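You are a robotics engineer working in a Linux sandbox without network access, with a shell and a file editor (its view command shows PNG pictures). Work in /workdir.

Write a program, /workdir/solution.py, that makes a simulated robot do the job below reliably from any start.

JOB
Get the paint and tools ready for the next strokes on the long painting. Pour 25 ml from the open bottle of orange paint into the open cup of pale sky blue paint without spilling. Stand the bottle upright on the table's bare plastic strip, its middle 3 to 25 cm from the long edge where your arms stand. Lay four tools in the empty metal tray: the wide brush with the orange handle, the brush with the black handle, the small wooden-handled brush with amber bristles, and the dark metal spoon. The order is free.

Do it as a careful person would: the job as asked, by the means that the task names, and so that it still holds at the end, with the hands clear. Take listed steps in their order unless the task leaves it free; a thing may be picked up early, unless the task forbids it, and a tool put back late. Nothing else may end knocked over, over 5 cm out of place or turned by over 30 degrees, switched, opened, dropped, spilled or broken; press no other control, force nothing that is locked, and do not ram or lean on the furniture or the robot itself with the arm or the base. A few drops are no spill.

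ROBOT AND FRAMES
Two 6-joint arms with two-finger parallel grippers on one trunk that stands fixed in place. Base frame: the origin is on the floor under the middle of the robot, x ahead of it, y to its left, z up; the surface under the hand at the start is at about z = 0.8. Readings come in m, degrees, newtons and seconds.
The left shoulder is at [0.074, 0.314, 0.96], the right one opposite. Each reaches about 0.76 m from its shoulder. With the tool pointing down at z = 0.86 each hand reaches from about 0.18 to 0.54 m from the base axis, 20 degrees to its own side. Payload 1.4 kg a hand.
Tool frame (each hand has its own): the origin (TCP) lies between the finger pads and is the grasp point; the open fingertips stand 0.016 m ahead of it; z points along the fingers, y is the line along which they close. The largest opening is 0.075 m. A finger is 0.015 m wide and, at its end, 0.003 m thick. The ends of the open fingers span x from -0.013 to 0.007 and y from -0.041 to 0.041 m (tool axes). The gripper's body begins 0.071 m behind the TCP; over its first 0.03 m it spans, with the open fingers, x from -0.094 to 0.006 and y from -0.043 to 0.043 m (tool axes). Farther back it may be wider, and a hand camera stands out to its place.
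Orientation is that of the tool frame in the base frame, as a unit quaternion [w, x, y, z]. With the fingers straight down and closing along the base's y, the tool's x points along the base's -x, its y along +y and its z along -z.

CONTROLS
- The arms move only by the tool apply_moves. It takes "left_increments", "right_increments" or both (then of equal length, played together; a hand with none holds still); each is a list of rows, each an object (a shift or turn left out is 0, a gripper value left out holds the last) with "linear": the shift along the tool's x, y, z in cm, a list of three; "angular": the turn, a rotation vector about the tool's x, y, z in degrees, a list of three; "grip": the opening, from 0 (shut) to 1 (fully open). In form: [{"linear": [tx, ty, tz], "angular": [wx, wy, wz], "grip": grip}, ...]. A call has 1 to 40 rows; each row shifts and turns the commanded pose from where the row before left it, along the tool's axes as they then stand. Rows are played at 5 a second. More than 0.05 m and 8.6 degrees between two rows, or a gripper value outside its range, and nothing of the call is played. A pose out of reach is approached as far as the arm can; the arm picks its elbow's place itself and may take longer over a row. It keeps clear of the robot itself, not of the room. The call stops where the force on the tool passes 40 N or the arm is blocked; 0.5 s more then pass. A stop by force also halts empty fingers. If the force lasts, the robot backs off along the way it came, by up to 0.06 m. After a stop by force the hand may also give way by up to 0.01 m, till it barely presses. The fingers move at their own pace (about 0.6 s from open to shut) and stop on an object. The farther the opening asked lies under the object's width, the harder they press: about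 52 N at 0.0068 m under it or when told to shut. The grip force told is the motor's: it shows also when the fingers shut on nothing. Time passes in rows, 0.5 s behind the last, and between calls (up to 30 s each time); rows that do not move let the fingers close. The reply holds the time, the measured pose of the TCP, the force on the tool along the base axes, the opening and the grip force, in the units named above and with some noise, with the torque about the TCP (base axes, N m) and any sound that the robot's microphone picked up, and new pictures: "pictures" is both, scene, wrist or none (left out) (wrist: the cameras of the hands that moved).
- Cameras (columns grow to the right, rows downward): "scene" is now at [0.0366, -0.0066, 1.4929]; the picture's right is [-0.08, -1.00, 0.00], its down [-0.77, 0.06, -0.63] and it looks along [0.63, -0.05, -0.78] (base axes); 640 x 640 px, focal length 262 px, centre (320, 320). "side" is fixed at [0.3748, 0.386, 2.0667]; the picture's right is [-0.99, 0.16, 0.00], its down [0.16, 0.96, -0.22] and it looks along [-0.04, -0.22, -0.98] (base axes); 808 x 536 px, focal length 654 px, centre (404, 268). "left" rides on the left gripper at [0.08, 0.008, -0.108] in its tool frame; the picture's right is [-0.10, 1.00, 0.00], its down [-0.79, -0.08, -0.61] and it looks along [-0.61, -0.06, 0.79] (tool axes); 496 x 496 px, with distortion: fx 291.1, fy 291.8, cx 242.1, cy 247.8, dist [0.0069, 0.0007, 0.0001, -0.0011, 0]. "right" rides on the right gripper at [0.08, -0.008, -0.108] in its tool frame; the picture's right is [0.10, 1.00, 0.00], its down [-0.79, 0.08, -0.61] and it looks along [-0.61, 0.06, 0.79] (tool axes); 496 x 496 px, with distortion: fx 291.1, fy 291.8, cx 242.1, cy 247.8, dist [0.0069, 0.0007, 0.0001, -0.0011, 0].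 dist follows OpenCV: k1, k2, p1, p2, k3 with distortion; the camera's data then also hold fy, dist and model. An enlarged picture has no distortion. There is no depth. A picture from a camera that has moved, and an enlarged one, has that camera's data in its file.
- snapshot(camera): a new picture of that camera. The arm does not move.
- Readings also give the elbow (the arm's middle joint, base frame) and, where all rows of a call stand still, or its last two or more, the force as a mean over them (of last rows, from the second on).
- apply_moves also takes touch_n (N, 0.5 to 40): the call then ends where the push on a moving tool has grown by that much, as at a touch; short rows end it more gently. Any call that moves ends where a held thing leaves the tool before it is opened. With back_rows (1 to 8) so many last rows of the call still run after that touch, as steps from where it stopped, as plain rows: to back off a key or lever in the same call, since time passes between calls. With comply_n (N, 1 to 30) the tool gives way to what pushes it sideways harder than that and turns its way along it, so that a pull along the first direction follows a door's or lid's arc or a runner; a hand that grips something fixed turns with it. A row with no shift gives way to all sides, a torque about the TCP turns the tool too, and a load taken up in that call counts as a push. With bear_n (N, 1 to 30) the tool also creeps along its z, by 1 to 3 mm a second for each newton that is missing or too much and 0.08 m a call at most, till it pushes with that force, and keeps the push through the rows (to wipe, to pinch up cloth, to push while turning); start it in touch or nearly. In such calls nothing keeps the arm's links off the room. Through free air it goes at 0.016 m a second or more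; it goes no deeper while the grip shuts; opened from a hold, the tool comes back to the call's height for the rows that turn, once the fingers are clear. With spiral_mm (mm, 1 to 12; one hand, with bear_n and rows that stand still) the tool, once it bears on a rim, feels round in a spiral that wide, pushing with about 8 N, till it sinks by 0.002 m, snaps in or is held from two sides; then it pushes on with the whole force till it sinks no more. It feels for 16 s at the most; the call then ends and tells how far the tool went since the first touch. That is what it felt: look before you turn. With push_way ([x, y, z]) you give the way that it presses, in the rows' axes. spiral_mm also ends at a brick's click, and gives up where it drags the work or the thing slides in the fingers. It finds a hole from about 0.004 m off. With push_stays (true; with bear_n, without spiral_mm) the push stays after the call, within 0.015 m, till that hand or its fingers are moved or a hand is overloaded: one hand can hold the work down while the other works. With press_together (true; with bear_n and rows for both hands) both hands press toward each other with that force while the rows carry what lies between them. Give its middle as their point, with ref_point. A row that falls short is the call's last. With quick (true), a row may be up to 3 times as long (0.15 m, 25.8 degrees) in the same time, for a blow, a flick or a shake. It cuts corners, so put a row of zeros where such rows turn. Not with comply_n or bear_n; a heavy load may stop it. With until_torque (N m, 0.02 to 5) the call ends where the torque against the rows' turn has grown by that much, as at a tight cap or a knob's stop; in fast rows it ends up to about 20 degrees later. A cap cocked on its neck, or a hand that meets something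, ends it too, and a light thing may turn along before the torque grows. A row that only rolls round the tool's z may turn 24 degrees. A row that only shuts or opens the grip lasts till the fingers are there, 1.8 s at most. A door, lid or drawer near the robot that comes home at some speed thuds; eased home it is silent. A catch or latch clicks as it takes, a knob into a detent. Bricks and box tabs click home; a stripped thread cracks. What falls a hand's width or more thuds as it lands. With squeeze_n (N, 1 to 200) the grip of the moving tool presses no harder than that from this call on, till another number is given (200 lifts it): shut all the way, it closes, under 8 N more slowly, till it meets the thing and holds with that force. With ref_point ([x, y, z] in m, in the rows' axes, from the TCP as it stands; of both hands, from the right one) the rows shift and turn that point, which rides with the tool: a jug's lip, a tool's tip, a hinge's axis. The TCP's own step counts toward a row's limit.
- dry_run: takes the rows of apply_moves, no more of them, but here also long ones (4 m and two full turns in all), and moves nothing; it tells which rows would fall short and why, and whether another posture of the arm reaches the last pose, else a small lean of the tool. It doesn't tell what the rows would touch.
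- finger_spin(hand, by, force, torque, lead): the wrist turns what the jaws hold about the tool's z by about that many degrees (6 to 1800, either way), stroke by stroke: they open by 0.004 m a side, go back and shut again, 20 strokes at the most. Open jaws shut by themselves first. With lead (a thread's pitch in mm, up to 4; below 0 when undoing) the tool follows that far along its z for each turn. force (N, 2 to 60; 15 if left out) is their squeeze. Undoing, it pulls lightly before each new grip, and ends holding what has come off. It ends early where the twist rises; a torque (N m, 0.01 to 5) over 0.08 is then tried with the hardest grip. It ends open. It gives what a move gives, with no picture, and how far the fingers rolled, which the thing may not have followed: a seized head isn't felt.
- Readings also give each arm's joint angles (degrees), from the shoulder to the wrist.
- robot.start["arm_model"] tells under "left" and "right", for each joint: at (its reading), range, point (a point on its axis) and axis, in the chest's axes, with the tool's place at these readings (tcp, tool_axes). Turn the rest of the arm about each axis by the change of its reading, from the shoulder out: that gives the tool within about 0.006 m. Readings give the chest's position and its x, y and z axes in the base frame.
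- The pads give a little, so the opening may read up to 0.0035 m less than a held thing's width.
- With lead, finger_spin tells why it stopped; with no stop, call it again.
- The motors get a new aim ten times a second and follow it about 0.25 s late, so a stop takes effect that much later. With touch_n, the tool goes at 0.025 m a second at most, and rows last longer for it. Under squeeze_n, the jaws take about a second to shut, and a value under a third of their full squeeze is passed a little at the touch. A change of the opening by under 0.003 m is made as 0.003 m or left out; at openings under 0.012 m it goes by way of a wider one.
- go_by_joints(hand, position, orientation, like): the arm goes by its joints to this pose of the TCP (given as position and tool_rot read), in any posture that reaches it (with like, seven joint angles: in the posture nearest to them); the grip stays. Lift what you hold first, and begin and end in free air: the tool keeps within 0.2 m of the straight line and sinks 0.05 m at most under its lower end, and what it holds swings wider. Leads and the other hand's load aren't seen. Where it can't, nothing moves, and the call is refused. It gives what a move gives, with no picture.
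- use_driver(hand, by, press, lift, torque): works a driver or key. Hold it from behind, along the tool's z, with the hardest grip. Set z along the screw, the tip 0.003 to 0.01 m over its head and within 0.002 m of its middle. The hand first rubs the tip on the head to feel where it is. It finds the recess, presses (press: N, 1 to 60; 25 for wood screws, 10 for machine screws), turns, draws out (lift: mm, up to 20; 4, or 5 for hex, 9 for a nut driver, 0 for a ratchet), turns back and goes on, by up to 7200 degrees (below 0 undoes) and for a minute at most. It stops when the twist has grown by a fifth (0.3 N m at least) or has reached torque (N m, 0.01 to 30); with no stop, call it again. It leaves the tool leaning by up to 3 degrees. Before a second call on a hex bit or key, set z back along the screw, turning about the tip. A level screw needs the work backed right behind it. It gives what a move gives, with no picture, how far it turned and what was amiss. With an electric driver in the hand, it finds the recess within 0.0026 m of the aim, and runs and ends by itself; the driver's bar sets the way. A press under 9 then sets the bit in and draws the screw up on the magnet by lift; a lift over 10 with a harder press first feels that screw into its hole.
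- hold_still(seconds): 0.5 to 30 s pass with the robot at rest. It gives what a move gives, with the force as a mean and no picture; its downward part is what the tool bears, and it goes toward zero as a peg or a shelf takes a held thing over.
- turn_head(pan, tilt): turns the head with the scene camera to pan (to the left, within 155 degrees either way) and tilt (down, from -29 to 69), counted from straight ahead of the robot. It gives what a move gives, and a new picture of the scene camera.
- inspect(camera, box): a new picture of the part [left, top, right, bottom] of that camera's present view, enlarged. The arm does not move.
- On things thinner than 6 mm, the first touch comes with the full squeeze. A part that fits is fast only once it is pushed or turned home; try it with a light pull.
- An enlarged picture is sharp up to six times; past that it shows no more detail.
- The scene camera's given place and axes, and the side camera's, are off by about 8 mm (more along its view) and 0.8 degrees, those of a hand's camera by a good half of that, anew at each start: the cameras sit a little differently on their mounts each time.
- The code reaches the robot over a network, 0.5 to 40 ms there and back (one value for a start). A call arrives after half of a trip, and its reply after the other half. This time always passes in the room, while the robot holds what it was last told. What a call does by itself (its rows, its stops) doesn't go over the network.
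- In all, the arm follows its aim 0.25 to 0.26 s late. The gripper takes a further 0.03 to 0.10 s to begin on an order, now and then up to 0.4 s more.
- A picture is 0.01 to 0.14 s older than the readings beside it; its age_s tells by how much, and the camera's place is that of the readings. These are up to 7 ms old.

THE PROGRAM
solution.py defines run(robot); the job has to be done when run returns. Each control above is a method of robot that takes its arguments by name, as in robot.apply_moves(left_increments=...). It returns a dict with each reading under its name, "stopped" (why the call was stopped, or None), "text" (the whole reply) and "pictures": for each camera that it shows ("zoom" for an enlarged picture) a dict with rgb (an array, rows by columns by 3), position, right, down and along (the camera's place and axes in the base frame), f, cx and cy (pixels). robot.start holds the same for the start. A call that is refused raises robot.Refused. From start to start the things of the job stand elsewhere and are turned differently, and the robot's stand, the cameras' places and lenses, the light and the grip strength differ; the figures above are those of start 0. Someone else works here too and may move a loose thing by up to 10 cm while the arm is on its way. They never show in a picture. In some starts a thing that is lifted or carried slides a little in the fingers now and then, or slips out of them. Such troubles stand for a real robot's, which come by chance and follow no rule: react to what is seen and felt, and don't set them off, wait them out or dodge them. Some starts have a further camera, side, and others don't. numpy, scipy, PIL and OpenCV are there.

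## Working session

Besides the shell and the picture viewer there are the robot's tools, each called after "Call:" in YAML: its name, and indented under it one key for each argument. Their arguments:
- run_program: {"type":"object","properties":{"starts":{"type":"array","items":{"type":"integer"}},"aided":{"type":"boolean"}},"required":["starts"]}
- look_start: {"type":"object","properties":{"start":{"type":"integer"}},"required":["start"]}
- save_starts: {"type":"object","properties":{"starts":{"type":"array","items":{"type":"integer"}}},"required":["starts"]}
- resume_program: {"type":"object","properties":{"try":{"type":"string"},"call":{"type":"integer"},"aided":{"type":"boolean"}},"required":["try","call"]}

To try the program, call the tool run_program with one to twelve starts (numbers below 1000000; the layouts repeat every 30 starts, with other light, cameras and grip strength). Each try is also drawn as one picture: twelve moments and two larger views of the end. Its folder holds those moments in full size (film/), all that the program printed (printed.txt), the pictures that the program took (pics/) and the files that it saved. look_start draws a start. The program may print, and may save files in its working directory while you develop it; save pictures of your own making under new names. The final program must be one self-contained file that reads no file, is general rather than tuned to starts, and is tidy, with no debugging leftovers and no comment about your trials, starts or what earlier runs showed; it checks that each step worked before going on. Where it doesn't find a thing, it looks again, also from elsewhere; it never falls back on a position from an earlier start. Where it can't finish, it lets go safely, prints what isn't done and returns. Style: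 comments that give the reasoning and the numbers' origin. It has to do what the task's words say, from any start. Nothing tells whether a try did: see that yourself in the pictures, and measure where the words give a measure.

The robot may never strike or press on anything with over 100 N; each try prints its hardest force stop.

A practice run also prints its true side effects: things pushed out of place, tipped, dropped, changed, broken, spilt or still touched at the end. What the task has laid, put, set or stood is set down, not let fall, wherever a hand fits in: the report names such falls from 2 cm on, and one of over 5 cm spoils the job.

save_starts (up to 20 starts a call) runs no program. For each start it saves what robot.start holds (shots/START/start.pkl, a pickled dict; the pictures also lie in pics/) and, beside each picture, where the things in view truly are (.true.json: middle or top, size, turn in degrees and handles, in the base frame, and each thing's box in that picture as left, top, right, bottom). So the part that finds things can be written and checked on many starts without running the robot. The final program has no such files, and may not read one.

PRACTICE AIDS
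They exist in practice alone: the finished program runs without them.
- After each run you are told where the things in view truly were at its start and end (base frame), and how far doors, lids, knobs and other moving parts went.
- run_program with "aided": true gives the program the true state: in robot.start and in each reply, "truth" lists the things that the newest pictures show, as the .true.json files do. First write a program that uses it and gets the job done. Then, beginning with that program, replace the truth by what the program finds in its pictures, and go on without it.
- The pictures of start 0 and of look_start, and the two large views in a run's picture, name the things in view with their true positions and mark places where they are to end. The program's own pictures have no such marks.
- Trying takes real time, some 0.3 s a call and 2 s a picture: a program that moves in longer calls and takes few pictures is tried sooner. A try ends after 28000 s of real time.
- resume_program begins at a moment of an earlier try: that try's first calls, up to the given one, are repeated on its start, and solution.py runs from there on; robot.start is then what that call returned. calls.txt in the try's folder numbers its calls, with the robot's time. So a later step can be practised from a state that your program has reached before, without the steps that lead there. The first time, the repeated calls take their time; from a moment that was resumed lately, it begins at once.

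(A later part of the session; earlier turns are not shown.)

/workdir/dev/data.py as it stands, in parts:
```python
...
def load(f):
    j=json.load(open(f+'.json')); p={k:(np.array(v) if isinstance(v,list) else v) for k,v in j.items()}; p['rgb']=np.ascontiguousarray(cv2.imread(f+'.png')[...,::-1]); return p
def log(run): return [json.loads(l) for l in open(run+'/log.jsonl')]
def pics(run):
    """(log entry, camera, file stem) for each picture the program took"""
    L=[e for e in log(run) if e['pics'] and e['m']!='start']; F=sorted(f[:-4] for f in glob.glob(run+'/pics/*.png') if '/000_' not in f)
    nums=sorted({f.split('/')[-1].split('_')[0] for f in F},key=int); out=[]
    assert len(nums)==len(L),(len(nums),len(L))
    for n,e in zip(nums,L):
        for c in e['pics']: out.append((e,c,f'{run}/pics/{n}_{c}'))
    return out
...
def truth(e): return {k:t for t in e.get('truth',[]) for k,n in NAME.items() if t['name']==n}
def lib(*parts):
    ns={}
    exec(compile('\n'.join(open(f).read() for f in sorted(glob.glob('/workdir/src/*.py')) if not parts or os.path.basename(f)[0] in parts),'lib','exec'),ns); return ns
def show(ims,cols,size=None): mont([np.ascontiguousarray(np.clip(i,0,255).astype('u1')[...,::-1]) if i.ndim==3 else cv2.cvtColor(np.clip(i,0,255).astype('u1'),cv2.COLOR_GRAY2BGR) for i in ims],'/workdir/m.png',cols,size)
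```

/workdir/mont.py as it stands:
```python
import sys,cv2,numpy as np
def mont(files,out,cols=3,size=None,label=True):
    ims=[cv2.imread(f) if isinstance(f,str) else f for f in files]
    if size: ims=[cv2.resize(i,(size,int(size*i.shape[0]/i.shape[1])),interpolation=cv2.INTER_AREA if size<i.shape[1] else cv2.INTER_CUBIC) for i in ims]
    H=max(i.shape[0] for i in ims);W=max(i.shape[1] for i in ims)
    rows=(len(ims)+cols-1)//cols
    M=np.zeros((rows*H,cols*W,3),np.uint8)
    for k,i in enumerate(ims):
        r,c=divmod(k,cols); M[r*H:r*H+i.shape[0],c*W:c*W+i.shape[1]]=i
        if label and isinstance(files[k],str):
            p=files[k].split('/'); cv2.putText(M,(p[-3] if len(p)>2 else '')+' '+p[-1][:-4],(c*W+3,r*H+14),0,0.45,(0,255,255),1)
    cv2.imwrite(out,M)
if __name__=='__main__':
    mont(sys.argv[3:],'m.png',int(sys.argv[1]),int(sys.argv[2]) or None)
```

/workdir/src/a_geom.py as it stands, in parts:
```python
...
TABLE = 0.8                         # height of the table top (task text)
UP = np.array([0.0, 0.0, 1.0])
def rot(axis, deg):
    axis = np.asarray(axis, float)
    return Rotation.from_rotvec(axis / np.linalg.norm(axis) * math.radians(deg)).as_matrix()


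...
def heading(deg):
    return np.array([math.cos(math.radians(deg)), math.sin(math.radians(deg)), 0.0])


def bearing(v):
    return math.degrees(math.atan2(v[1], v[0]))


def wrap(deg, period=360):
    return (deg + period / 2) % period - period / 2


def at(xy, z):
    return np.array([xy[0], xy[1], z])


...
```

View /workdir/m.png

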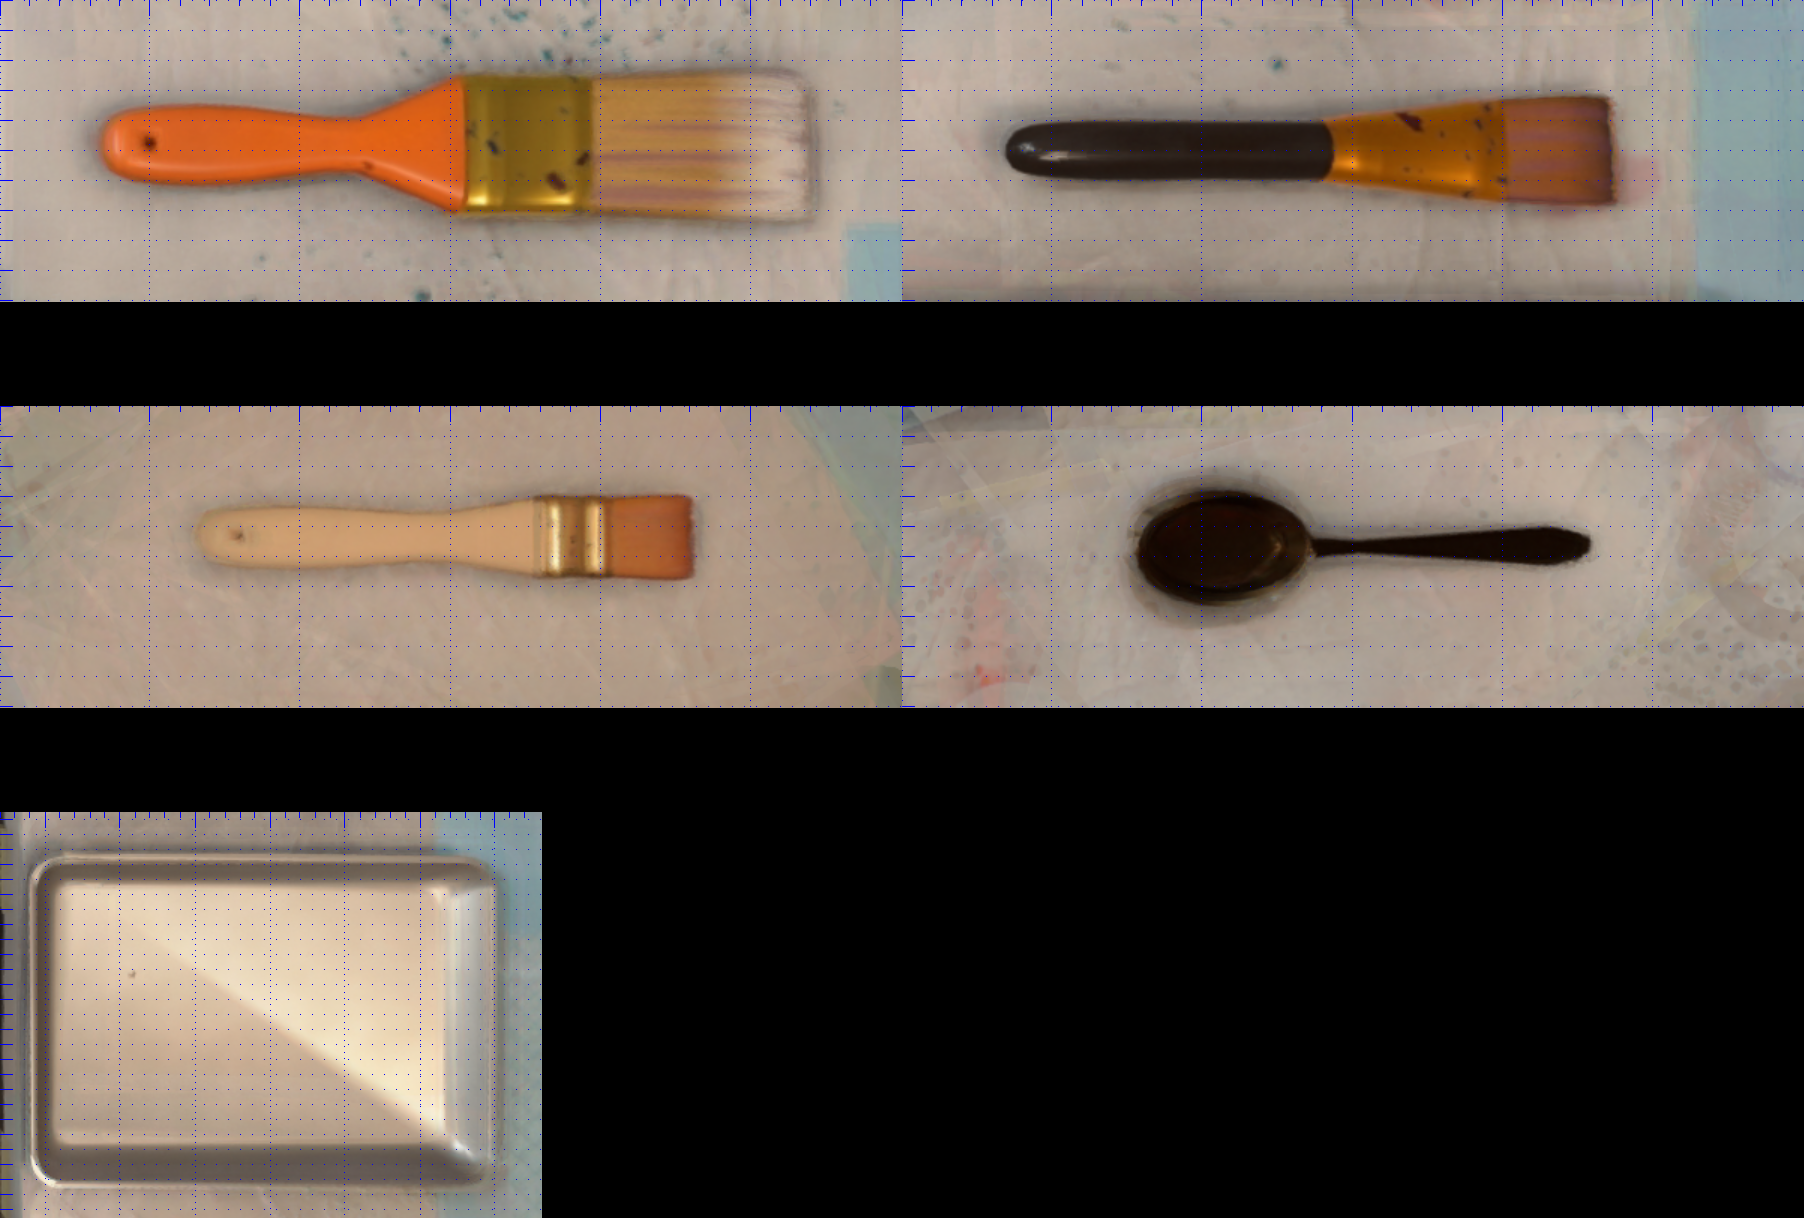

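```bash
cd /workdir; cat > src/c_view.py <<'E'


# ---------------------------------------------------------------- pictures
def tones(rgb):
    """Log brightness, red over green and green over blue: light and colour cast only add to them."""
    mix = np.array([[0.25, 1.5, 0.0], [0.25, -1.5, 1.5], [0.25, 0.0, -1.5]], np.float32)
    return np.log(np.asarray(rgb, np.float32) + 15) @ mix


def read_at(image, u):
    """The image at the pixels u (any shape, last axis column and row), and which of them lie in it."""
    flat = np.asarray(u, np.float32).reshape(-1, 2)
    padded = np.pad(flat, ((0, -len(flat) % 1024), (0, 0))).reshape(-1, 1024, 2)
    values = cv2.remap(image, padded, None, cv2.INTER_LINEAR, borderMode=cv2.BORDER_REPLICATE)
    values = values.reshape(-1, *image.shape[2:])[:len(flat)].reshape(*np.shape(u)[:-1], *image.shape[2:])
    return values, ((u >= 0) & (u <= np.array(image.shape[1::-1]) - 1)).all(-1)


def corners(low, high):
    return np.array([[x, y, z] for x in (low[0], high[0]) for y in (low[1], high[1]) for z in (low[2], high[2])])


def grid(*axes):
    return np.stack(np.meshgrid(*axes, indexing="ij"), -1)


def climb(score, start, steps):
    """The local maximum of score near start, and its height."""
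    start = np.asarray(start, float)
    simplex = np.vstack([np.zeros(len(start)), np.eye(len(start))])
    best = minimize(lambda x: -score(start + x * steps), simplex[0], method="Nelder-Mead",
                    options={"initial_simplex": simplex, "xatol": 0.02, "fatol": 1e-4, "maxfev": 500})
    return start + best.x * steps, -float(best.fun)


class View:
    """A picture with its camera.  The hand lenses distort by under a pixel, which is left out."""

    def __init__(self, picture):
        self.rgb = np.ascontiguousarray(picture["rgb"])
        self.eye = np.array(picture["position"], float)
        self.axes = np.array([picture["right"], picture["down"], picture["along"]], float)
        self.f, self.centre = float(picture["f"]), np.array([picture["cx"], picture["cy"]], float)
        self.tones = cv2.GaussianBlur(tones(self.rgb), (0, 0), 0.8)
        self.free = np.ones(self.rgb.shape[:2], np.float32)

    def pixel(self, points):
        d = (np.asarray(points) - self.eye) @ self.axes.T
        return self.centre + self.f * d[..., :2] / np.maximum(d[..., 2:], 1e-3)

    def hide(self, points, margin=12):
        """Leave out the part of the picture that a convex body covers."""
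        hull = cv2.convexHull(np.clip(self.pixel(points), -2000, 2000).astype(np.int32))
        cv2.fillConvexPoly(self.free, hull, 0)
        cv2.polylines(self.free, [hull], True, 0, 2 * margin)

    def read(self, points):
        """The tones seen at these points, and a weight that is 0 where they are out of sight."""
        u = self.pixel(points)
        values, inside = read_at(self.tones, u)
        return values, inside * read_at(self.free, u)[0]

    def box(self, points):
        """The part of the picture that holds these points."""
        u, (h, w) = self.pixel(points), self.rgb.shape[:2]
        low, high = np.clip(u.min(0), 0, [w - 24, h - 24]), np.clip(u.max(0), 24, [w, h])
        return [int(v) for v in (*low, *np.maximum(high, low + 24))]


class Mosaic:
    """Several enlarged parts of one camera's view, read like one picture."""

    def __init__(self, views):
        self.views, self.eye = views, views[0].eye

    def read(self, points):
        values, seen = np.zeros(points.shape, np.float32), np.zeros(points.shape[:-1], np.float32)
        for view in self.views:
            todo = seen == 0
            if todo.any():
                values[todo], seen[todo] = view.read(points[todo])
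        return values, seen


def from_above(view, xs, ys, z, blur):
    """The tones on a level plane, rows along xs and columns along ys; unseen cells get the usual tone."""
    values, seen = view.read(grid(xs, ys, [z])[:, :, 0])
    values[seen < 1] = np.median(values[seen == 1], axis=0)
    return cv2.GaussianBlur(values, (0, 0), blur / (xs[1] - xs[0]))
E
cat > src/d_things.py <<'E'


# ---------------------------------------------------------------- the things
# All sizes and colours were measured in enlarged pictures.
SEARCH = (0.17, -0.62), (0.70, 0.66)     # the part of the room in which the arms can work
STRIP_RGB = (175, 153, 137)


class Tool:
    """A flat thing.  Its axis runs from its middle to its head; the arguments are in mm.

    outline: (place, half width); parts: (where it ends, colour); hold: a slim place near the
    centre of weight; lane: its place across the tray, such that the four gaps come out even.
    """

    def __init__(self, outline, parts, height, hold, lane):
        self.along, self.half = np.array(outline).T / 1000
        self.ends, self.colours = np.array([p[0] for p in parts]) / 1000, tones([p[1] for p in parts])
        self.height, self.hold, self.lane = height / 1000, hold / 1000, lane / 1000
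        self.width = 2 * np.interp(self.hold, self.along, self.half)
        points = grid(np.arange(-0.13, 0.13, 0.003), np.arange(-0.036, 0.0361, 0.0015)).reshape(-1, 2)
        look, counts = self.paint(points, 0.002)
        self.points, self.look = points[counts], look[counts]
        steps = np.linspace(self.along[0] + 0.006, self.along[-1] - 0.012, 14)
        self.beads = np.column_stack([steps, np.interp(steps, self.along, self.half)])

    def paint(self, points, soft):
        """How it differs from the strip at these points of its own frame, and which lie within 9 mm of it."""
        a, b = points[..., 0], np.abs(points[..., 1])
        out = np.maximum(b - np.interp(a, self.along, self.half), np.abs(a) - self.along[-1])
        colour = self.colours[np.minimum(np.searchsorted(self.ends, a), len(self.ends) - 1)] - tones(STRIP_RGB)
        return colour * np.clip(0.5 - out / soft, 0, 1)[..., None].astype(np.float32), out < 0.009


TOOLS = {
    "wide brush": Tool([(-118, 4), (-112, 10), (-100, 13), (-80, 13), (-35, 9), (-25, 11), (3, 23), (118, 25)],
                       [(3, (225, 95, 25)), (46, (135, 105, 30)), (92, (180, 130, 65)), (118, (185, 160, 140))],
                       height=18, hold=-36, lane=21),
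    "black brush": Tool([(-104, 4), (-96, 9.5), (5, 9.7), (65, 17), (104, 18)],
                        [(5, (45, 35, 30)), (65, (160, 95, 20)), (104, (135, 75, 40))],
                        height=21, hold=-12, lane=-30),
    "small brush": Tool([(-82, 4), (-75, 9), (-55, 10.3), (-10, 8), (30, 13), (82, 14)],
                        [(30, (208, 160, 115)), (55, (170, 128, 75)), (82, (170, 90, 50))],
                        height=8, hold=-8, lane=-66),
    "spoon": Tool([(-77, 2), (-62, 6.3), (-10, 3.5), (17, 2.8), (24, 12), (35, 18), (50, 19), (66, 14), (77, 4)],
                  [(17, (35, 25, 18)), (77, (50, 36, 24))],
                  height=11, hold=-12, lane=62),
}


def placed(points, pose, z):
    """Points (a, b) of a flat thing's own frame in the base frame; pose is (x, y, yaw) or many of them."""
    pose = np.asarray(pose, float)[..., None, :]
    c, s, (a, b) = np.cos(np.radians(pose[..., 2])), np.sin(np.radians(pose[..., 2])), np.asarray(points).T
    x, y = pose[..., 0] + c * a - s * b, pose[..., 1] + s * a + c * b
    return np.stack([x, y, np.full_like(x, z)], -1)


def likeness(view, tool, pose, scale=1.0, every=1):
    """1 where the picture shows the tool's pattern at its usual contrast, less where little of it is in sight."""
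    values, seen = view.read(placed(tool.points[::every] * scale, pose, TABLE + 0.6 * tool.height))
    w = (seen / (seen.sum(-1, keepdims=True) + 1e-6))[..., None]
    a, b = (x - (w * x).sum(-2, keepdims=True) for x in (values, tool.look[::every]))
    agree = 2 * (w * a * b).sum((-1, -2)) / ((w * (a * a + b * b)).sum((-1, -2)) + 1e-4)
    return agree * np.minimum(1, seen.mean(-1) / 0.4)


def find_tools(view, names):
    """{name: (x, y, yaw)} of those tools that the whole-table view shows."""
    cell = 0.004
    xs, ys = (np.arange(low, high, cell / 2) for low, high in zip(*SEARCH))
    table = np.ascontiguousarray(from_above(view, xs, ys, TABLE + 0.008, 0.002)[::2, ::2])
    layers, squares = cv2.split(table), (table**2).sum(-1)
    offsets = grid(*[np.arange(-32, 33) * cell] * 2)
    found = {}
    for name in names:
        tool, yaws, scores = TOOLS[name], np.arange(-180, 180, 7.5), []
        for yaw in yaws:                  # likeness() at every cell at once, by correlation
            look, counts = tool.paint(offsets @ rot(UP, yaw)[:2, :2], 0.007)
            look, w = (look - look[counts].mean(0)) * counts[..., None], counts.astype(np.float32)
            spread = cv2.filter2D(squares, -1, w) - (cv2.filter2D(table, -1, w)**2).sum(-1) / w.sum()
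            common = sum(cv2.filter2D(layer, -1, part) for layer, part in zip(layers, cv2.split(look)))
            scores.append(2 * common / (spread + (look**2).sum()))
        best, which, fits = np.max(scores, 0), np.argmax(scores, 0), []
        for _ in range(3):
            i, j = np.unravel_index(best.argmax(), best.shape)
            best[max(0, i - 8):i + 9, max(0, j - 8):j + 9] = 0
            fits.append(climb(lambda x: likeness(view, tool, x), (xs[2 * i], ys[2 * j], yaws[which[i, j]]),
                              np.array([0.003, 0.003, 3])))
        found[name] = sorted(fits, key=lambda fit: -fit[1])
    return found
E
cat > /tmp/t1.py <<'E'
from data import *
globals().update(lib())
import time
K={'wide brush':'wide','black brush':'black','small brush':'small','spoon':'spoon'}
for run in sorted(glob.glob('runs/01[45]_*')):
    P=pics(run); M=Mosaic([View(load(f)) for e,c,f in P if c=='zoom']); T=truth(P[0][0])
    t=time.time(); F=find_tools(M,TOOLS); s=''
    for n,f in F.items():
        tr=T[K[n]]; p=f[0][0]
        s+=' | %4.0f %4.0f %4.1f %.2f %.2f'%(*((p[:2]-tr['centre'][:2])*1000),wrap(p[2]-tr['yaw']-180*(n=='spoon')),f[0][1],max([g[1] for g in f if np.linalg.norm(g[0][:2]-p[:2])>0.07]+[0]))
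    print(run[5:].ljust(12),'%.1fs'%(time.time()-t),s)
E
./py /tmp/t1.py
```

```text
014_start0   6.1s  |  -15    6  0.0 0.91 0.58 |  -18    7 -0.0 0.91 0.61 |  -21   18  0.1 0.89 0.64 |  -13    5 -0.5 0.81 0.54
014_start3   5.6s  |   -1   11 -0.1 0.94 0.00 |   -1   10 -0.2 0.91 0.61 |   -6   13 -0.1 0.87 0.59 |    1   11  1.5 0.84 0.49
015_start10  5.9s  |    6  -13 -0.7 0.93 0.54 |    6  -14 -0.8 0.91 0.61 |    3  -15 -0.6 0.85 0.00 |    9  -12  2.6 0.78 0.48
015_start12  5.6s  |   -3   -1  0.2 0.93 0.53 |   -3    1 -0.1 0.91 0.61 |    2   10  0.6 0.79 0.54 |   -1   -2  1.8 0.82 0.53
015_start17  5.6s  |   -1    4  0.3 0.92 0.53 |    6    1  1.1 0.84 0.57 |    3   -2  0.1 0.89 0.62 |    2    6 -1.0 0.83 0.53
015_start20  5.5s  |   10    3 -0.1 0.92 0.00 |   16    2  0.3 0.81 0.57 |   15  -13  0.3 0.89 0.00 |   12    5 -2.7 0.81 0.51
015_start23  5.6s  |   -1   -2 -0.6 0.93 0.00 |    6   -2 -0.4 0.82 0.58 |   -6   -2 -0.5 0.88 0.63 |    4   -1  0.4 0.78 0.52
015_start26  5.8s  |   -7    7  0.1 0.93 0.58 |  -12    5  0.1 0.91 0.61 |  -14    2  0.6 0.86 0.00 |  -11   11  1.6 0.81 0.51
015_start28  5.7s  |  -11   22  0.6 0.94 0.53 |  -11   22  0.5 0.90 0.61 |   -9   33  0.4 0.87 0.61 |   -8   21 -2.3 0.79 0.53
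015_start29  5.7s  |   -3  -20 -0.9 0.91 0.57 |   -8  -20 -1.1 0.91 0.60 |  -10  -22 -0.5 0.83 0.00 |   -6  -20  0.2 0.80 0.52
015_start4   5.6s  |   -9    2  0.4 0.93 0.53 |   -5    0  0.6 0.91 0.61 |   -2   -6  0.1 0.90 0.62 |   -9    4  2.2 0.79 0.52
015_start6   5.7s  |   -2  -14  0.4 0.93 0.39 |   -1  -13  0.3 0.91 0.61 |    5   -8  0.4 0.88 0.59 |   -0  -16 -1.0 0.83 0.58
```

```bash
cd /workdir; ls runs/012_start16/pics | grep png | tr '\n' ' '; echo; ls runs/013_start16/pics | grep png| tr '\n' ' '; cat > /tmp/o3.py <<'E'
from data import *
globals().update(lib())
ims=[]
for run in ['runs/014_start0','runs/014_start3','runs/015_start12','runs/015_start20']:
  for n,h in (('cup',0.047),('bottle',0.079)):
    P=pics(run); V=[View(load(f)) for e,c,f in P if c=='zoom']; T=truth(P[0][0]); c=np.array(T[n]['centre'])
    v=min(V,key=lambda v:np.abs(v.pixel(c)-320).max())
    e=heading(bearing(c-v.eye)); nn=np.cross(e,UP)
    d=(c-v.eye)/np.linalg.norm(c-v.eye); up=np.cross(nn,d)
    b,a=np.meshgrid(np.arange(-0.075,0.075,0.00035),np.arange(0.085,-0.085,-0.00035))
    ims.append(read_at(v.rgb,v.pixel(c+a[...,None]*up+b[...,None]*nn))[0])
show(ims[::2]+ims[1::2],4)
E
./py /tmp/o3.py
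```

```text
000_left.png 000_right.png 000_scene.png 000_side.png 002_right.png 013_left.png 020_left.png 020_scene.png 021_zoom.png 024_zoom.png 028_zoom.png 031_zoom.png 035_zoom.png 038_zoom.png 042_zoom.png 045_zoom.png 048_zoom.png 052_zoom.png 055_zoom.png 059_zoom.png 060_zoom.png 061_left.png 063_zoom.png 066_zoom.png 068_zoom.png 071_zoom.png 072_zoom.png 
060_right.png 064_zoom.png 067_zoom.png 070_zoom.png 074_zoom.png 077_zoom.png 080_zoom.png 084_zoom.png 087_zoom.png 090_zoom.png 094_zoom.png 097_zoom.png 100_zoom.png 103_zoom.png 105_zoom.png 108_zoom.png 110_zoom.png 111_left.png 113_zoom.png 114_scene.png 115_zoom.png 
```

View /workdir/m.png

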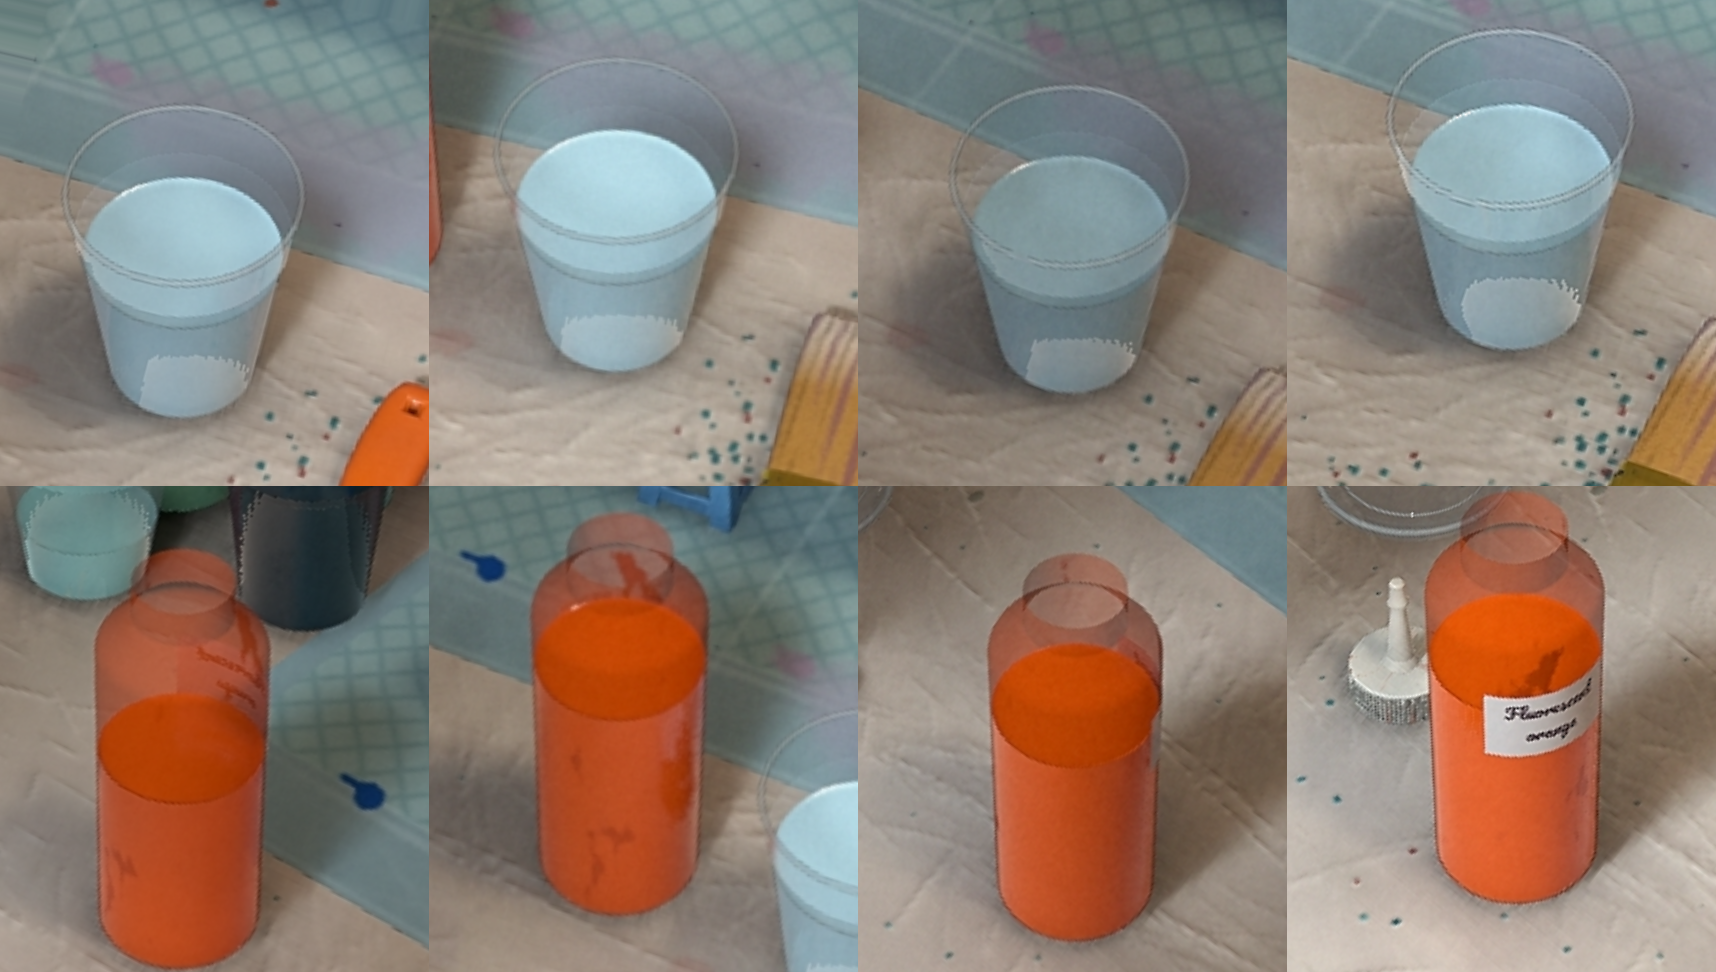

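```bash
cd /workdir; python3 - <<'E'
s=open('src/d_things.py').read()
i=s.index('def placed'); head=s[:i]
head=head.replace('''    def __init__(self, outline, parts, height, hold, lane):''','''    def __init__(self, outline, parts, height, levels, hold, lane):''')
head=head.replace('''        self.points, self.look = points[counts], look[counts]
''','''        level = np.interp(points[counts, 0], self.along[[0, -1]], np.array(levels) / 1000)
        self.points, self.look = np.column_stack([points[counts], level]), look[counts]
''')
head=head.replace('''    outline: (place, half width); parts: (where it ends, colour); hold: a slim place near the
    centre of weight; lane: its place across the tray, such that the four gaps come out even.
''','''    outline: (place, half width); parts: (where it ends, colour); levels: height of its outline at
    tail and head; hold: a slim place near the centre of weight; lane: its place across the tray,
    such that the gaps between the four come out even.
''')
head=head.replace('height=18,','height=18, levels=(9, 9),').replace('height=21,','height=21, levels=(12, 6),').replace('height=8,','height=8, levels=(4, 4),').replace('height=11,','height=11, levels=(1, 11),')
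rest='''def placed(points, pose):
    """Points (along, across, up) of a thing on the table in the base frame; pose: one or many (x, y, yaw)."""
    pose = np.asarray(pose, float)[..., None, :]
    c, s, (a, b, up) = np.cos(np.radians(pose[..., 2])), np.sin(np.radians(pose[..., 2])), np.asarray(points).T
    x, y = pose[..., 0] + c * a - s * b, pose[..., 1] + s * a + c * b
    return np.stack([x, y, np.zeros_like(x) + TABLE + up], -1)


def likeness(view, tool, pose, scale=1.0, every=1):
    """1 where the picture shows the tool's pattern at its usual contrast, less where little of it is in sight."""
    values, seen = view.read(placed(tool.points[::every] * scale, pose))
    w = (seen / (seen.sum(-1, keepdims=True) + 1e-6))[..., None]
    a, b = (x - (w * x).sum(-2, keepdims=True) for x in (values, tool.look[::every]))
    agree = 2 * (w * a * b).sum((-1, -2)) / ((w * (a * a + b * b)).sum((-1, -2)) + 1e-4)
    return agree * np.minimum(1, seen.mean(-1) / 0.4)


def peaks(scores, count, apart):
    """Indices of the highest places of a map of scores."""
    scores = scores.copy()
    for _ in range(count):
        i, j = np.unravel_index(scores.argmax(), scores.shape)
        scores[max(0, i - apart):i + apart + 1, max(0, j - apart):j + apart + 1] = -np.inf
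        yield i, j


def rough_places(table, paint, reach, yaws):
    """The three best (x, y, yaw) of a flat pattern: likeness() at every cell at once, by correlation."""
    layers, squares = cv2.split(table), (table**2).sum(-1)
    offsets, scores = grid(*[np.arange(-round(reach / CELL), round(reach / CELL) + 1) * CELL] * 2), []
    for yaw in yaws:
        look, counts = paint(offsets @ rot(UP, yaw)[:2, :2], 0.007)
        look, w = (look - look[counts].mean(0)) * counts[..., None], counts.astype(np.float32)
        spread = cv2.filter2D(squares, -1, w) - (cv2.filter2D(table, -1, w)**2).sum(-1) / w.sum()
        common = sum(cv2.filter2D(layer, -1, part) for layer, part in zip(layers, cv2.split(look)))
        scores.append(2 * common / (spread + (look**2).sum()))
    which = np.argmax(scores, 0)
    return [np.array([XS[i], YS[j], yaws[which[i, j]]]) for i, j in peaks(np.max(scores, 0), 3, 8)]


def find_tool(view, table, tool):
    fits = [climb(lambda x: likeness(view, tool, x), guess, np.array([0.003, 0.003, 3]))
            for guess in rough_places(table, tool.paint, 0.13, np.arange(-180, 180, 7.5))]
    return max(fits, key=lambda fit: fit[1])


TRAY_RIM, TRAY_FLOOR, TRAY_HEIGHT = np.array([0.1525, 0.1075]), np.array([0.133, 0.088]), 0.022


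def paint_tray(points, soft):
    """The tray's walls are a darker band between its floor and the table."""
    out = (np.abs(points) - TRAY_RIM).max(-1)
    band = np.clip(0.5 + (0.008 - np.abs(out + 0.009)) / soft, 0, 1)
    return (band[..., None] * [-0.25, 0, 0]).astype(np.float32), (out > -0.034) & (out < 0.012)


def rectangle(half, up, count=14):
    """Points along a level rectangle's four sides, clear of its corners."""
    t = np.linspace(-0.8, 0.8, count)
    sides = [(t, 1), (t, -1), (1, t), (-1, t)]
    return np.vstack([np.column_stack(np.broadcast_arrays(a * half[0], b * half[1], up)) for a, b in sides])


def tray_likeness(view, pose, gap=0.0015):
    """How much of the edges of the tray's rim and floor shows at this pose, from 0 to 1."""
    lines = [np.vstack([rectangle(TRAY_RIM + d, TRAY_HEIGHT - 0.001), rectangle(TRAY_FLOOR + d, 0.002)])
             for d in (-gap, gap)]
    (inner, seen), (outer, also) = (view.read(placed(line, pose)) for line in lines)
    step = np.tanh(np.linalg.norm(inner - outer, axis=-1) / 0.2)
    return (step * seen * also).sum(-1) / np.maximum((seen * also).sum(-1), 0.4 * step.shape[-1])


def fit_tray(view, guess):
    near = guess + grid(*[np.arange(-4, 5) * 0.003] * 2, [-3, -1.5, 0, 1.5, 3]).reshape(-1, 3)
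    start = near[tray_likeness(view, near, 0.002).argmax()]
    return climb(lambda x: tray_likeness(view, x), start, np.array([0.002, 0.002, 1]))


def find_tray(view, table):
    fits = [fit_tray(view, guess) for guess in rough_places(table, paint_tray, 0.2, np.arange(-90, 90, 5.0))]
    return max(fits, key=lambda fit: fit[1])


class Round:
    """An upright round thing.  body: (height, radius) at the foot and top of its part of one colour,
    in mm; sign: the mix of tones that is about 1 higher on that part than beside it."""

    def __init__(self, body, colour, sign, radius, height):
        self.body, self.sign = np.array(body) / 1000, np.array(sign)
        self.colour = tones(colour) - tones(STRIP_RGB)
        self.radius, self.height = radius / 1000, height / 1000

    def likeness(self, view, xy, gap, strip=None):
        """Contrast along its outline: both flanks and the near half of its foot."""
        (z0, r0), (z1, r1) = self.body
        t, arc = np.linspace(0.1, 1, 7), np.linspace(-75, 75, 7)
        angle = np.radians(np.concatenate([t * 0 + 90, t * 0 - 90, arc]))
        t = np.concatenate([t, t, arc * 0])
        angle = angle + np.arctan2(view.eye[1] - xy[..., 1:], view.eye[0] - xy[..., :1])
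        out = np.stack([np.cos(angle), np.sin(angle), angle * 0], -1)
        edge = out * (r0 + t * (r1 - r0))[:, None] + (TABLE + z0 + t * (z1 - z0))[:, None] * UP
        edge[..., :2] += xy[..., None, :]
        ray = (edge - view.eye) / np.linalg.norm(edge - view.eye, axis=-1, keepdims=True)
        out -= ray * (out * ray).sum(-1, keepdims=True)
        out *= gap / np.linalg.norm(out, axis=-1, keepdims=True)
        (inner, seen), (outer, also) = view.read(edge - out), view.read(edge + out)
        score = np.tanh((inner - outer) @ self.sign)
        if strip is not None:             # tells it from other things of its shape
            score = score - np.clip(np.linalg.norm((inner - strip - self.colour)[..., 1:], axis=-1) - 0.2, 0, 1)
        return (score * seen * also).sum(-1) / np.maximum((seen * also).sum(-1), 0.6 * len(t))

    def fit(self, view, guess, strip=None):
        xy, _ = climb(lambda x: self.likeness(view, x, 0.004), guess, np.full(2, 0.003))
        xy, _ = climb(lambda x: self.likeness(view, x, 0.001), xy, np.full(2, 0.001))
        return xy, float(self.likeness(view, xy, 0.003, strip))

    def find(self, view, strip):
        scores = self.likeness(view, grid(XS, YS), 0.004, strip)
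        return max((self.fit(view, (XS[i], YS[j]), strip) for i, j in peaks(scores, 3, 8)), key=lambda fit: fit[1])


BOTTLE = Round([(2, 29), (60, 29.5)], (210, 80, 35), (0, 2.0, 0), radius=30, height=158)
CUP = Round([(2, 24.5), (60, 33)], (145, 168, 185), (7, -1.5, -3), radius=40, height=94)
CAP = Round([(1, 20.5), (20, 20.5)], (150, 145, 135), (-6, 0, 0), radius=21, height=57)
'''
head=head.replace('''SEARCH = (0.17, -0.62), (0.70, 0.66)     # the part of the room in which the arms can work
''','''CELL = 0.004
XS, YS = np.arange(0.17, 0.70, CELL), np.arange(-0.62, 0.66, CELL)      # where the arms can work
''')
open('src/d_things.py','w').write(head+rest)
s=open('src/c_view.py').read()
s=s[:s.index('def from_above')]+'''def from_above(view, z):
    """The tones on a level plane, rows along XS and columns along YS; unseen cells get the usual tone."""
    fine = [np.repeat(axis, 2) + np.tile([-CELL / 4, CELL / 4], len(axis)) for axis in (XS, YS)]
    values, seen = view.read(grid(*fine, [z])[:, :, 0])
    values[seen < 1] = np.median(values[seen == 1], axis=0)
    return cv2.resize(cv2.GaussianBlur(values, (0, 0), 0.7), (len(YS), len(XS)), interpolation=cv2.INTER_AREA)
'''
open('src/c_view.py','w').write(s)
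E
cat > /tmp/t1.py <<'E'
from data import *
globals().update(lib())
import time
for run in sorted(glob.glob('runs/01[45]_*')):
    P=pics(run); M=Mosaic([View(load(f)) for e,c,f in P if c=='zoom']); T=truth(P[0][0])
    t=time.time(); tb=from_above(M,0.808); s=''
    strip=np.median(tb[(XS>0.33)&(XS<0.48)].reshape(-1,3),0)
    w,_=find_tool(M,tb,TOOLS['wide brush']); off=w[:2]-T['wide']['centre'][:2]
    p,sc=find_tool(M,tb,TOOLS['spoon']); s+=' | sp %4.0f %4.0f %4.1f %.2f'%(*((p[:2]-off-T['spoon']['centre'][:2])*1000),wrap(p[2]-T['spoon']['yaw']-180),sc)
    p,sc=find_tray(M,from_above(M,0.815)); s+=' | tr %4.0f %4.0f %4.1f %.2f'%(*((p[:2]-off-T['tray']['centre'][:2])*1000),wrap(p[2]-T['tray']['yaw'],180),sc)
    for n,o in (('bottle',BOTTLE),('cup',CUP),('cap',CAP)):
        p,sc=o.find(M,strip); m=o.likeness(M,grid(XS,YS),0.004,strip); m[np.linalg.norm(grid(XS,YS)-off-T[n]['centre'][:2],axis=-1)<0.05]=0
        s+=' | %4.0f %4.0f %.2f %.2f'%(*((p[:2]-off-T[n]['centre'][:2])*1000),sc,m.max())
    print(run[5:].ljust(12),'%.1fs'%(time.time()-t),s)
E
./py /tmp/t1.py
```

```text
014_start0   8.3s  | sp    0   -2 -0.2 0.83 | tr   -3    7  0.3 0.77 |   -4   -5 0.55 0.42 |   -8   -3 0.96 0.91 |  -32 -222 0.84 0.89
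014_start3   8.0s  | sp    2    0  0.0 0.83 | tr    8   -1 -0.4 0.56 |    2    1 0.69 0.31 |   -1    1 0.87 0.86 | -207 -189 0.64 0.79
015_start10  7.9s  | sp    4    1 -0.0 0.78 | tr   -0   -2 -0.5 0.67 |    3   -2 0.50 0.32 |   -1   -1 0.95 0.60 | -264 -695 0.71 0.83
015_start12  8.1s  | sp    2   -2  0.4 0.84 | tr    3    6  0.2 0.84 |   -1   -5 0.43 0.25 |   -6   -4 0.96 0.92 | -145 -756 0.82 0.94
015_start17  8.3s  | sp    2    1 -0.2 0.82 | tr  -15   -5 -0.3 0.48 |    1    3 0.50 0.27 |    1   -1 0.83 0.49 | -161 -800 0.74 0.81
015_start20  8.1s  | sp    2    2 -0.5 0.80 | tr    8  -10 -0.3 0.54 |    2    3 0.50 0.00 |    1    1 0.75 0.49 | -164 -806 0.77 0.80
015_start23  8.0s  | sp    4    1 -0.5 0.78 | tr   -3   -1 -0.7 0.78 |    2   -2 0.51 0.00 |   -1   -1 0.89 0.93 | -158 -734 0.82 0.92
015_start26  8.2s  | sp   -5    3 -0.4 0.80 | tr   -0   -4  0.1 0.62 |   -5    6 0.52 0.00 |   -7    2 0.81 0.89 | -166 -720 0.87 0.93
015_start28  8.4s  | sp    1   -0 -0.2 0.79 | tr    1    5  0.4 0.85 |    1    0 0.51 0.19 |   -3    0 0.92 0.88 | -162 -134 0.54 0.77
015_start29  8.2s  | sp   -5   -1 -0.5 0.82 | tr   -8   -1 -0.6 0.72 |   -6   -6 0.49 0.18 |  -10   -4 0.96 0.88 | -159 -757 0.81 0.88
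015_start4   8.0s  | sp   -1    2  0.6 0.78 | tr   11   -5  0.5 0.56 |   -1    4 0.50 0.00 |   -2    3 0.91 0.56 |   86 -231 0.69 0.83
015_start6   8.0s  | sp    1   -3  0.5 0.83 | tr    4    3  0.1 0.81 |   -4   -5 0.46 0.36 |   -6   -4 0.97 0.88 |  305   18 0.75 0.82
```

```bash
cd /workdir; cat > /tmp/t2.py <<'E'
from data import *
globals().update(lib())
ims=[]
for run in sorted(glob.glob('runs/01[45]_*')):
    P=pics(run); M=Mosaic([View(load(f)) for e,c,f in P if c=='zoom']); T=truth(P[0][0])
    tb=from_above(M,0.808); strip=np.median(tb[(XS>0.33)&(XS<0.48)].reshape(-1,3),0); s=str(strip.round(2))
    p,_=CUP.find(M,strip); off=p-T['cup']['centre'][:2]
    for n,z in (('bottle',0.83),('cup',0.83),('cup',0.86),('cap',0.822)):
        X=at(T[n]['centre'][:2]+off,z)+grid([-0.008,0,0.008],[-0.008,0,0.008],[0]).reshape(-1,3); s+=' '+str((np.median(M.read(X)[0],0)-strip).round(2))
    m=CUP.likeness(M,grid(XS,YS),0.004,strip); m[np.linalg.norm(grid(XS,YS)-p,axis=-1)<0.05]=0; i,j=next(peaks(m,1,1))
    s+=' conf %.2f %.2f '%(XS[i],YS[j])+str((M.read(np.array([[XS[i],YS[j],0.83]]))[0][0]-strip).round(2))
    print(run[9:].ljust(8),s)
    if run[9:] in ('start0','start17','start4'):
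        v=M.views[1]; im=v.rgb.copy(); pose=[*(T['tray']['centre'][:2]+off),T['tray']['yaw']]
        v=min(M.views,key=lambda v:np.abs(v.pixel(at(pose,0.8))-320).max())
        a,b=np.meshgrid(np.arange(0.18,-0.18,-0.0006),np.arange(0.18,-0.18,-0.0006),indexing='ij')
        X=np.stack([pose[0]+a,pose[1]+b,a*0+0.821],-1); im=np.exp(M.read(X)[0]@np.linalg.inv(np.array([[0.25, 1.5, 0.0], [0.25, -1.5, 1.5], [0.25, 0.0, -1.5]])))-15
        for half,up in ((TRAY_RIM,0.021),(TRAY_FLOOR,0.002)):
            Q=placed(rectangle(half,up,8),pose); Q=M.eye+(Q-M.eye)*(0.821-M.eye[2])/(Q[:,2:]-M.eye[2])
            for q in Q: cv2.circle(im,(int((0.18-q[1]+pose[1])/0.0006),int((0.18-q[0]+pose[0])/0.0006)),2,(255,0,0),-1)
        ims.append(im)
show(ims,3)
E
./py /tmp/t2.py
```

```text
start0   [3.83 0.15 0.17] [-0.42  1.06  0.73] [ 0.08 -0.39 -0.25] [ 0.14 -0.4  -0.24] [ 0.17 -0.12 -0.09] conf 0.65 0.61 [-0.13 -0.5  -0.15]
start3   [3.78 0.15 0.17] [-0.35  1.03  0.73] [ 0.2  -0.41 -0.25] [ 0.24 -0.42 -0.24] [ 0.17 -0.12 -0.07] conf 0.68 0.58 [-0.08 -0.55 -0.15]
start10  [3.86 0.25 0.22] [-0.57  1.07  0.76] [ 0.06 -0.41 -0.25] [ 0.17 -0.42 -0.25] [ 0.15 -0.14 -0.09] conf 0.17 0.60 [-0.39 -0.17 -0.16]
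start12  [3.73 0.17 0.18] [-0.33  1.05  0.87] [ 0.01 -0.39 -0.24] [ 0.07 -0.39 -0.22] [ 0.07 -0.11 -0.1 ] conf 0.61 0.65 [-0.2  -0.46 -0.13]
start17  [3.76 0.16 0.18] [-0.31  1.03  0.72] [-0.09 -0.38 -0.25] [ 0.07 -0.39 -0.24] [ 0.   -0.07 -0.09] conf 0.33 0.20 [ 0.12 -0.07 -0.09]
start20  [3.87 0.14 0.18] [-0.32  1.03  0.72] [-0.06 -0.39 -0.25] [ 0.06 -0.39 -0.24] [ 0.04 -0.1  -0.1 ] conf 0.59 0.28 [ 0.13 -0.41 -0.25]
start23  [3.81 0.18 0.18] [-0.49  1.05  0.67] [ 0.08 -0.4  -0.25] [ 0.13 -0.41 -0.24] [ 0.18 -0.12 -0.09] conf 0.63 0.60 [-0.16 -0.51 -0.13]
start26  [3.79 0.1  0.12] [-0.5   1.09  0.73] [ 0.12 -0.41 -0.26] [ 0.21 -0.42 -0.25] [ 0.21 -0.11 -0.08] conf 0.62 0.58 [-0.08 -0.51 -0.15]
start28  [3.87 0.16 0.16] [-0.51  1.07  0.76] [ 0.19 -0.41 -0.26] [ 0.24 -0.43 -0.24] [ 0.13 -0.15 -0.12] conf 0.67 0.60 [-0.09 -0.55 -0.15]
start29  [3.85 0.15 0.15] [-0.34  1.05  0.8 ] [-0.03 -0.36 -0.23] [ 0.03 -0.37 -0.22] [ 0.12 -0.13 -0.1 ] conf 0.61 0.62 [-0.24 -0.47 -0.13]
start4   [3.79 0.22 0.17] [-0.29  0.98  0.66] [ 0.11 -0.42 -0.26] [ 0.23 -0.43 -0.25] [ 0.03 -0.09 -0.05] conf 0.39 0.02 [ 0.13 -0.06 -0.05]
start6   [3.82 0.15 0.13] [-0.53  1.08  0.76] [ 0.11 -0.4  -0.25] [ 0.18 -0.42 -0.25] [ 0.13 -0.13 -0.08] conf 0.66 0.54 [-0.09 -0.55 -0.15]
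```

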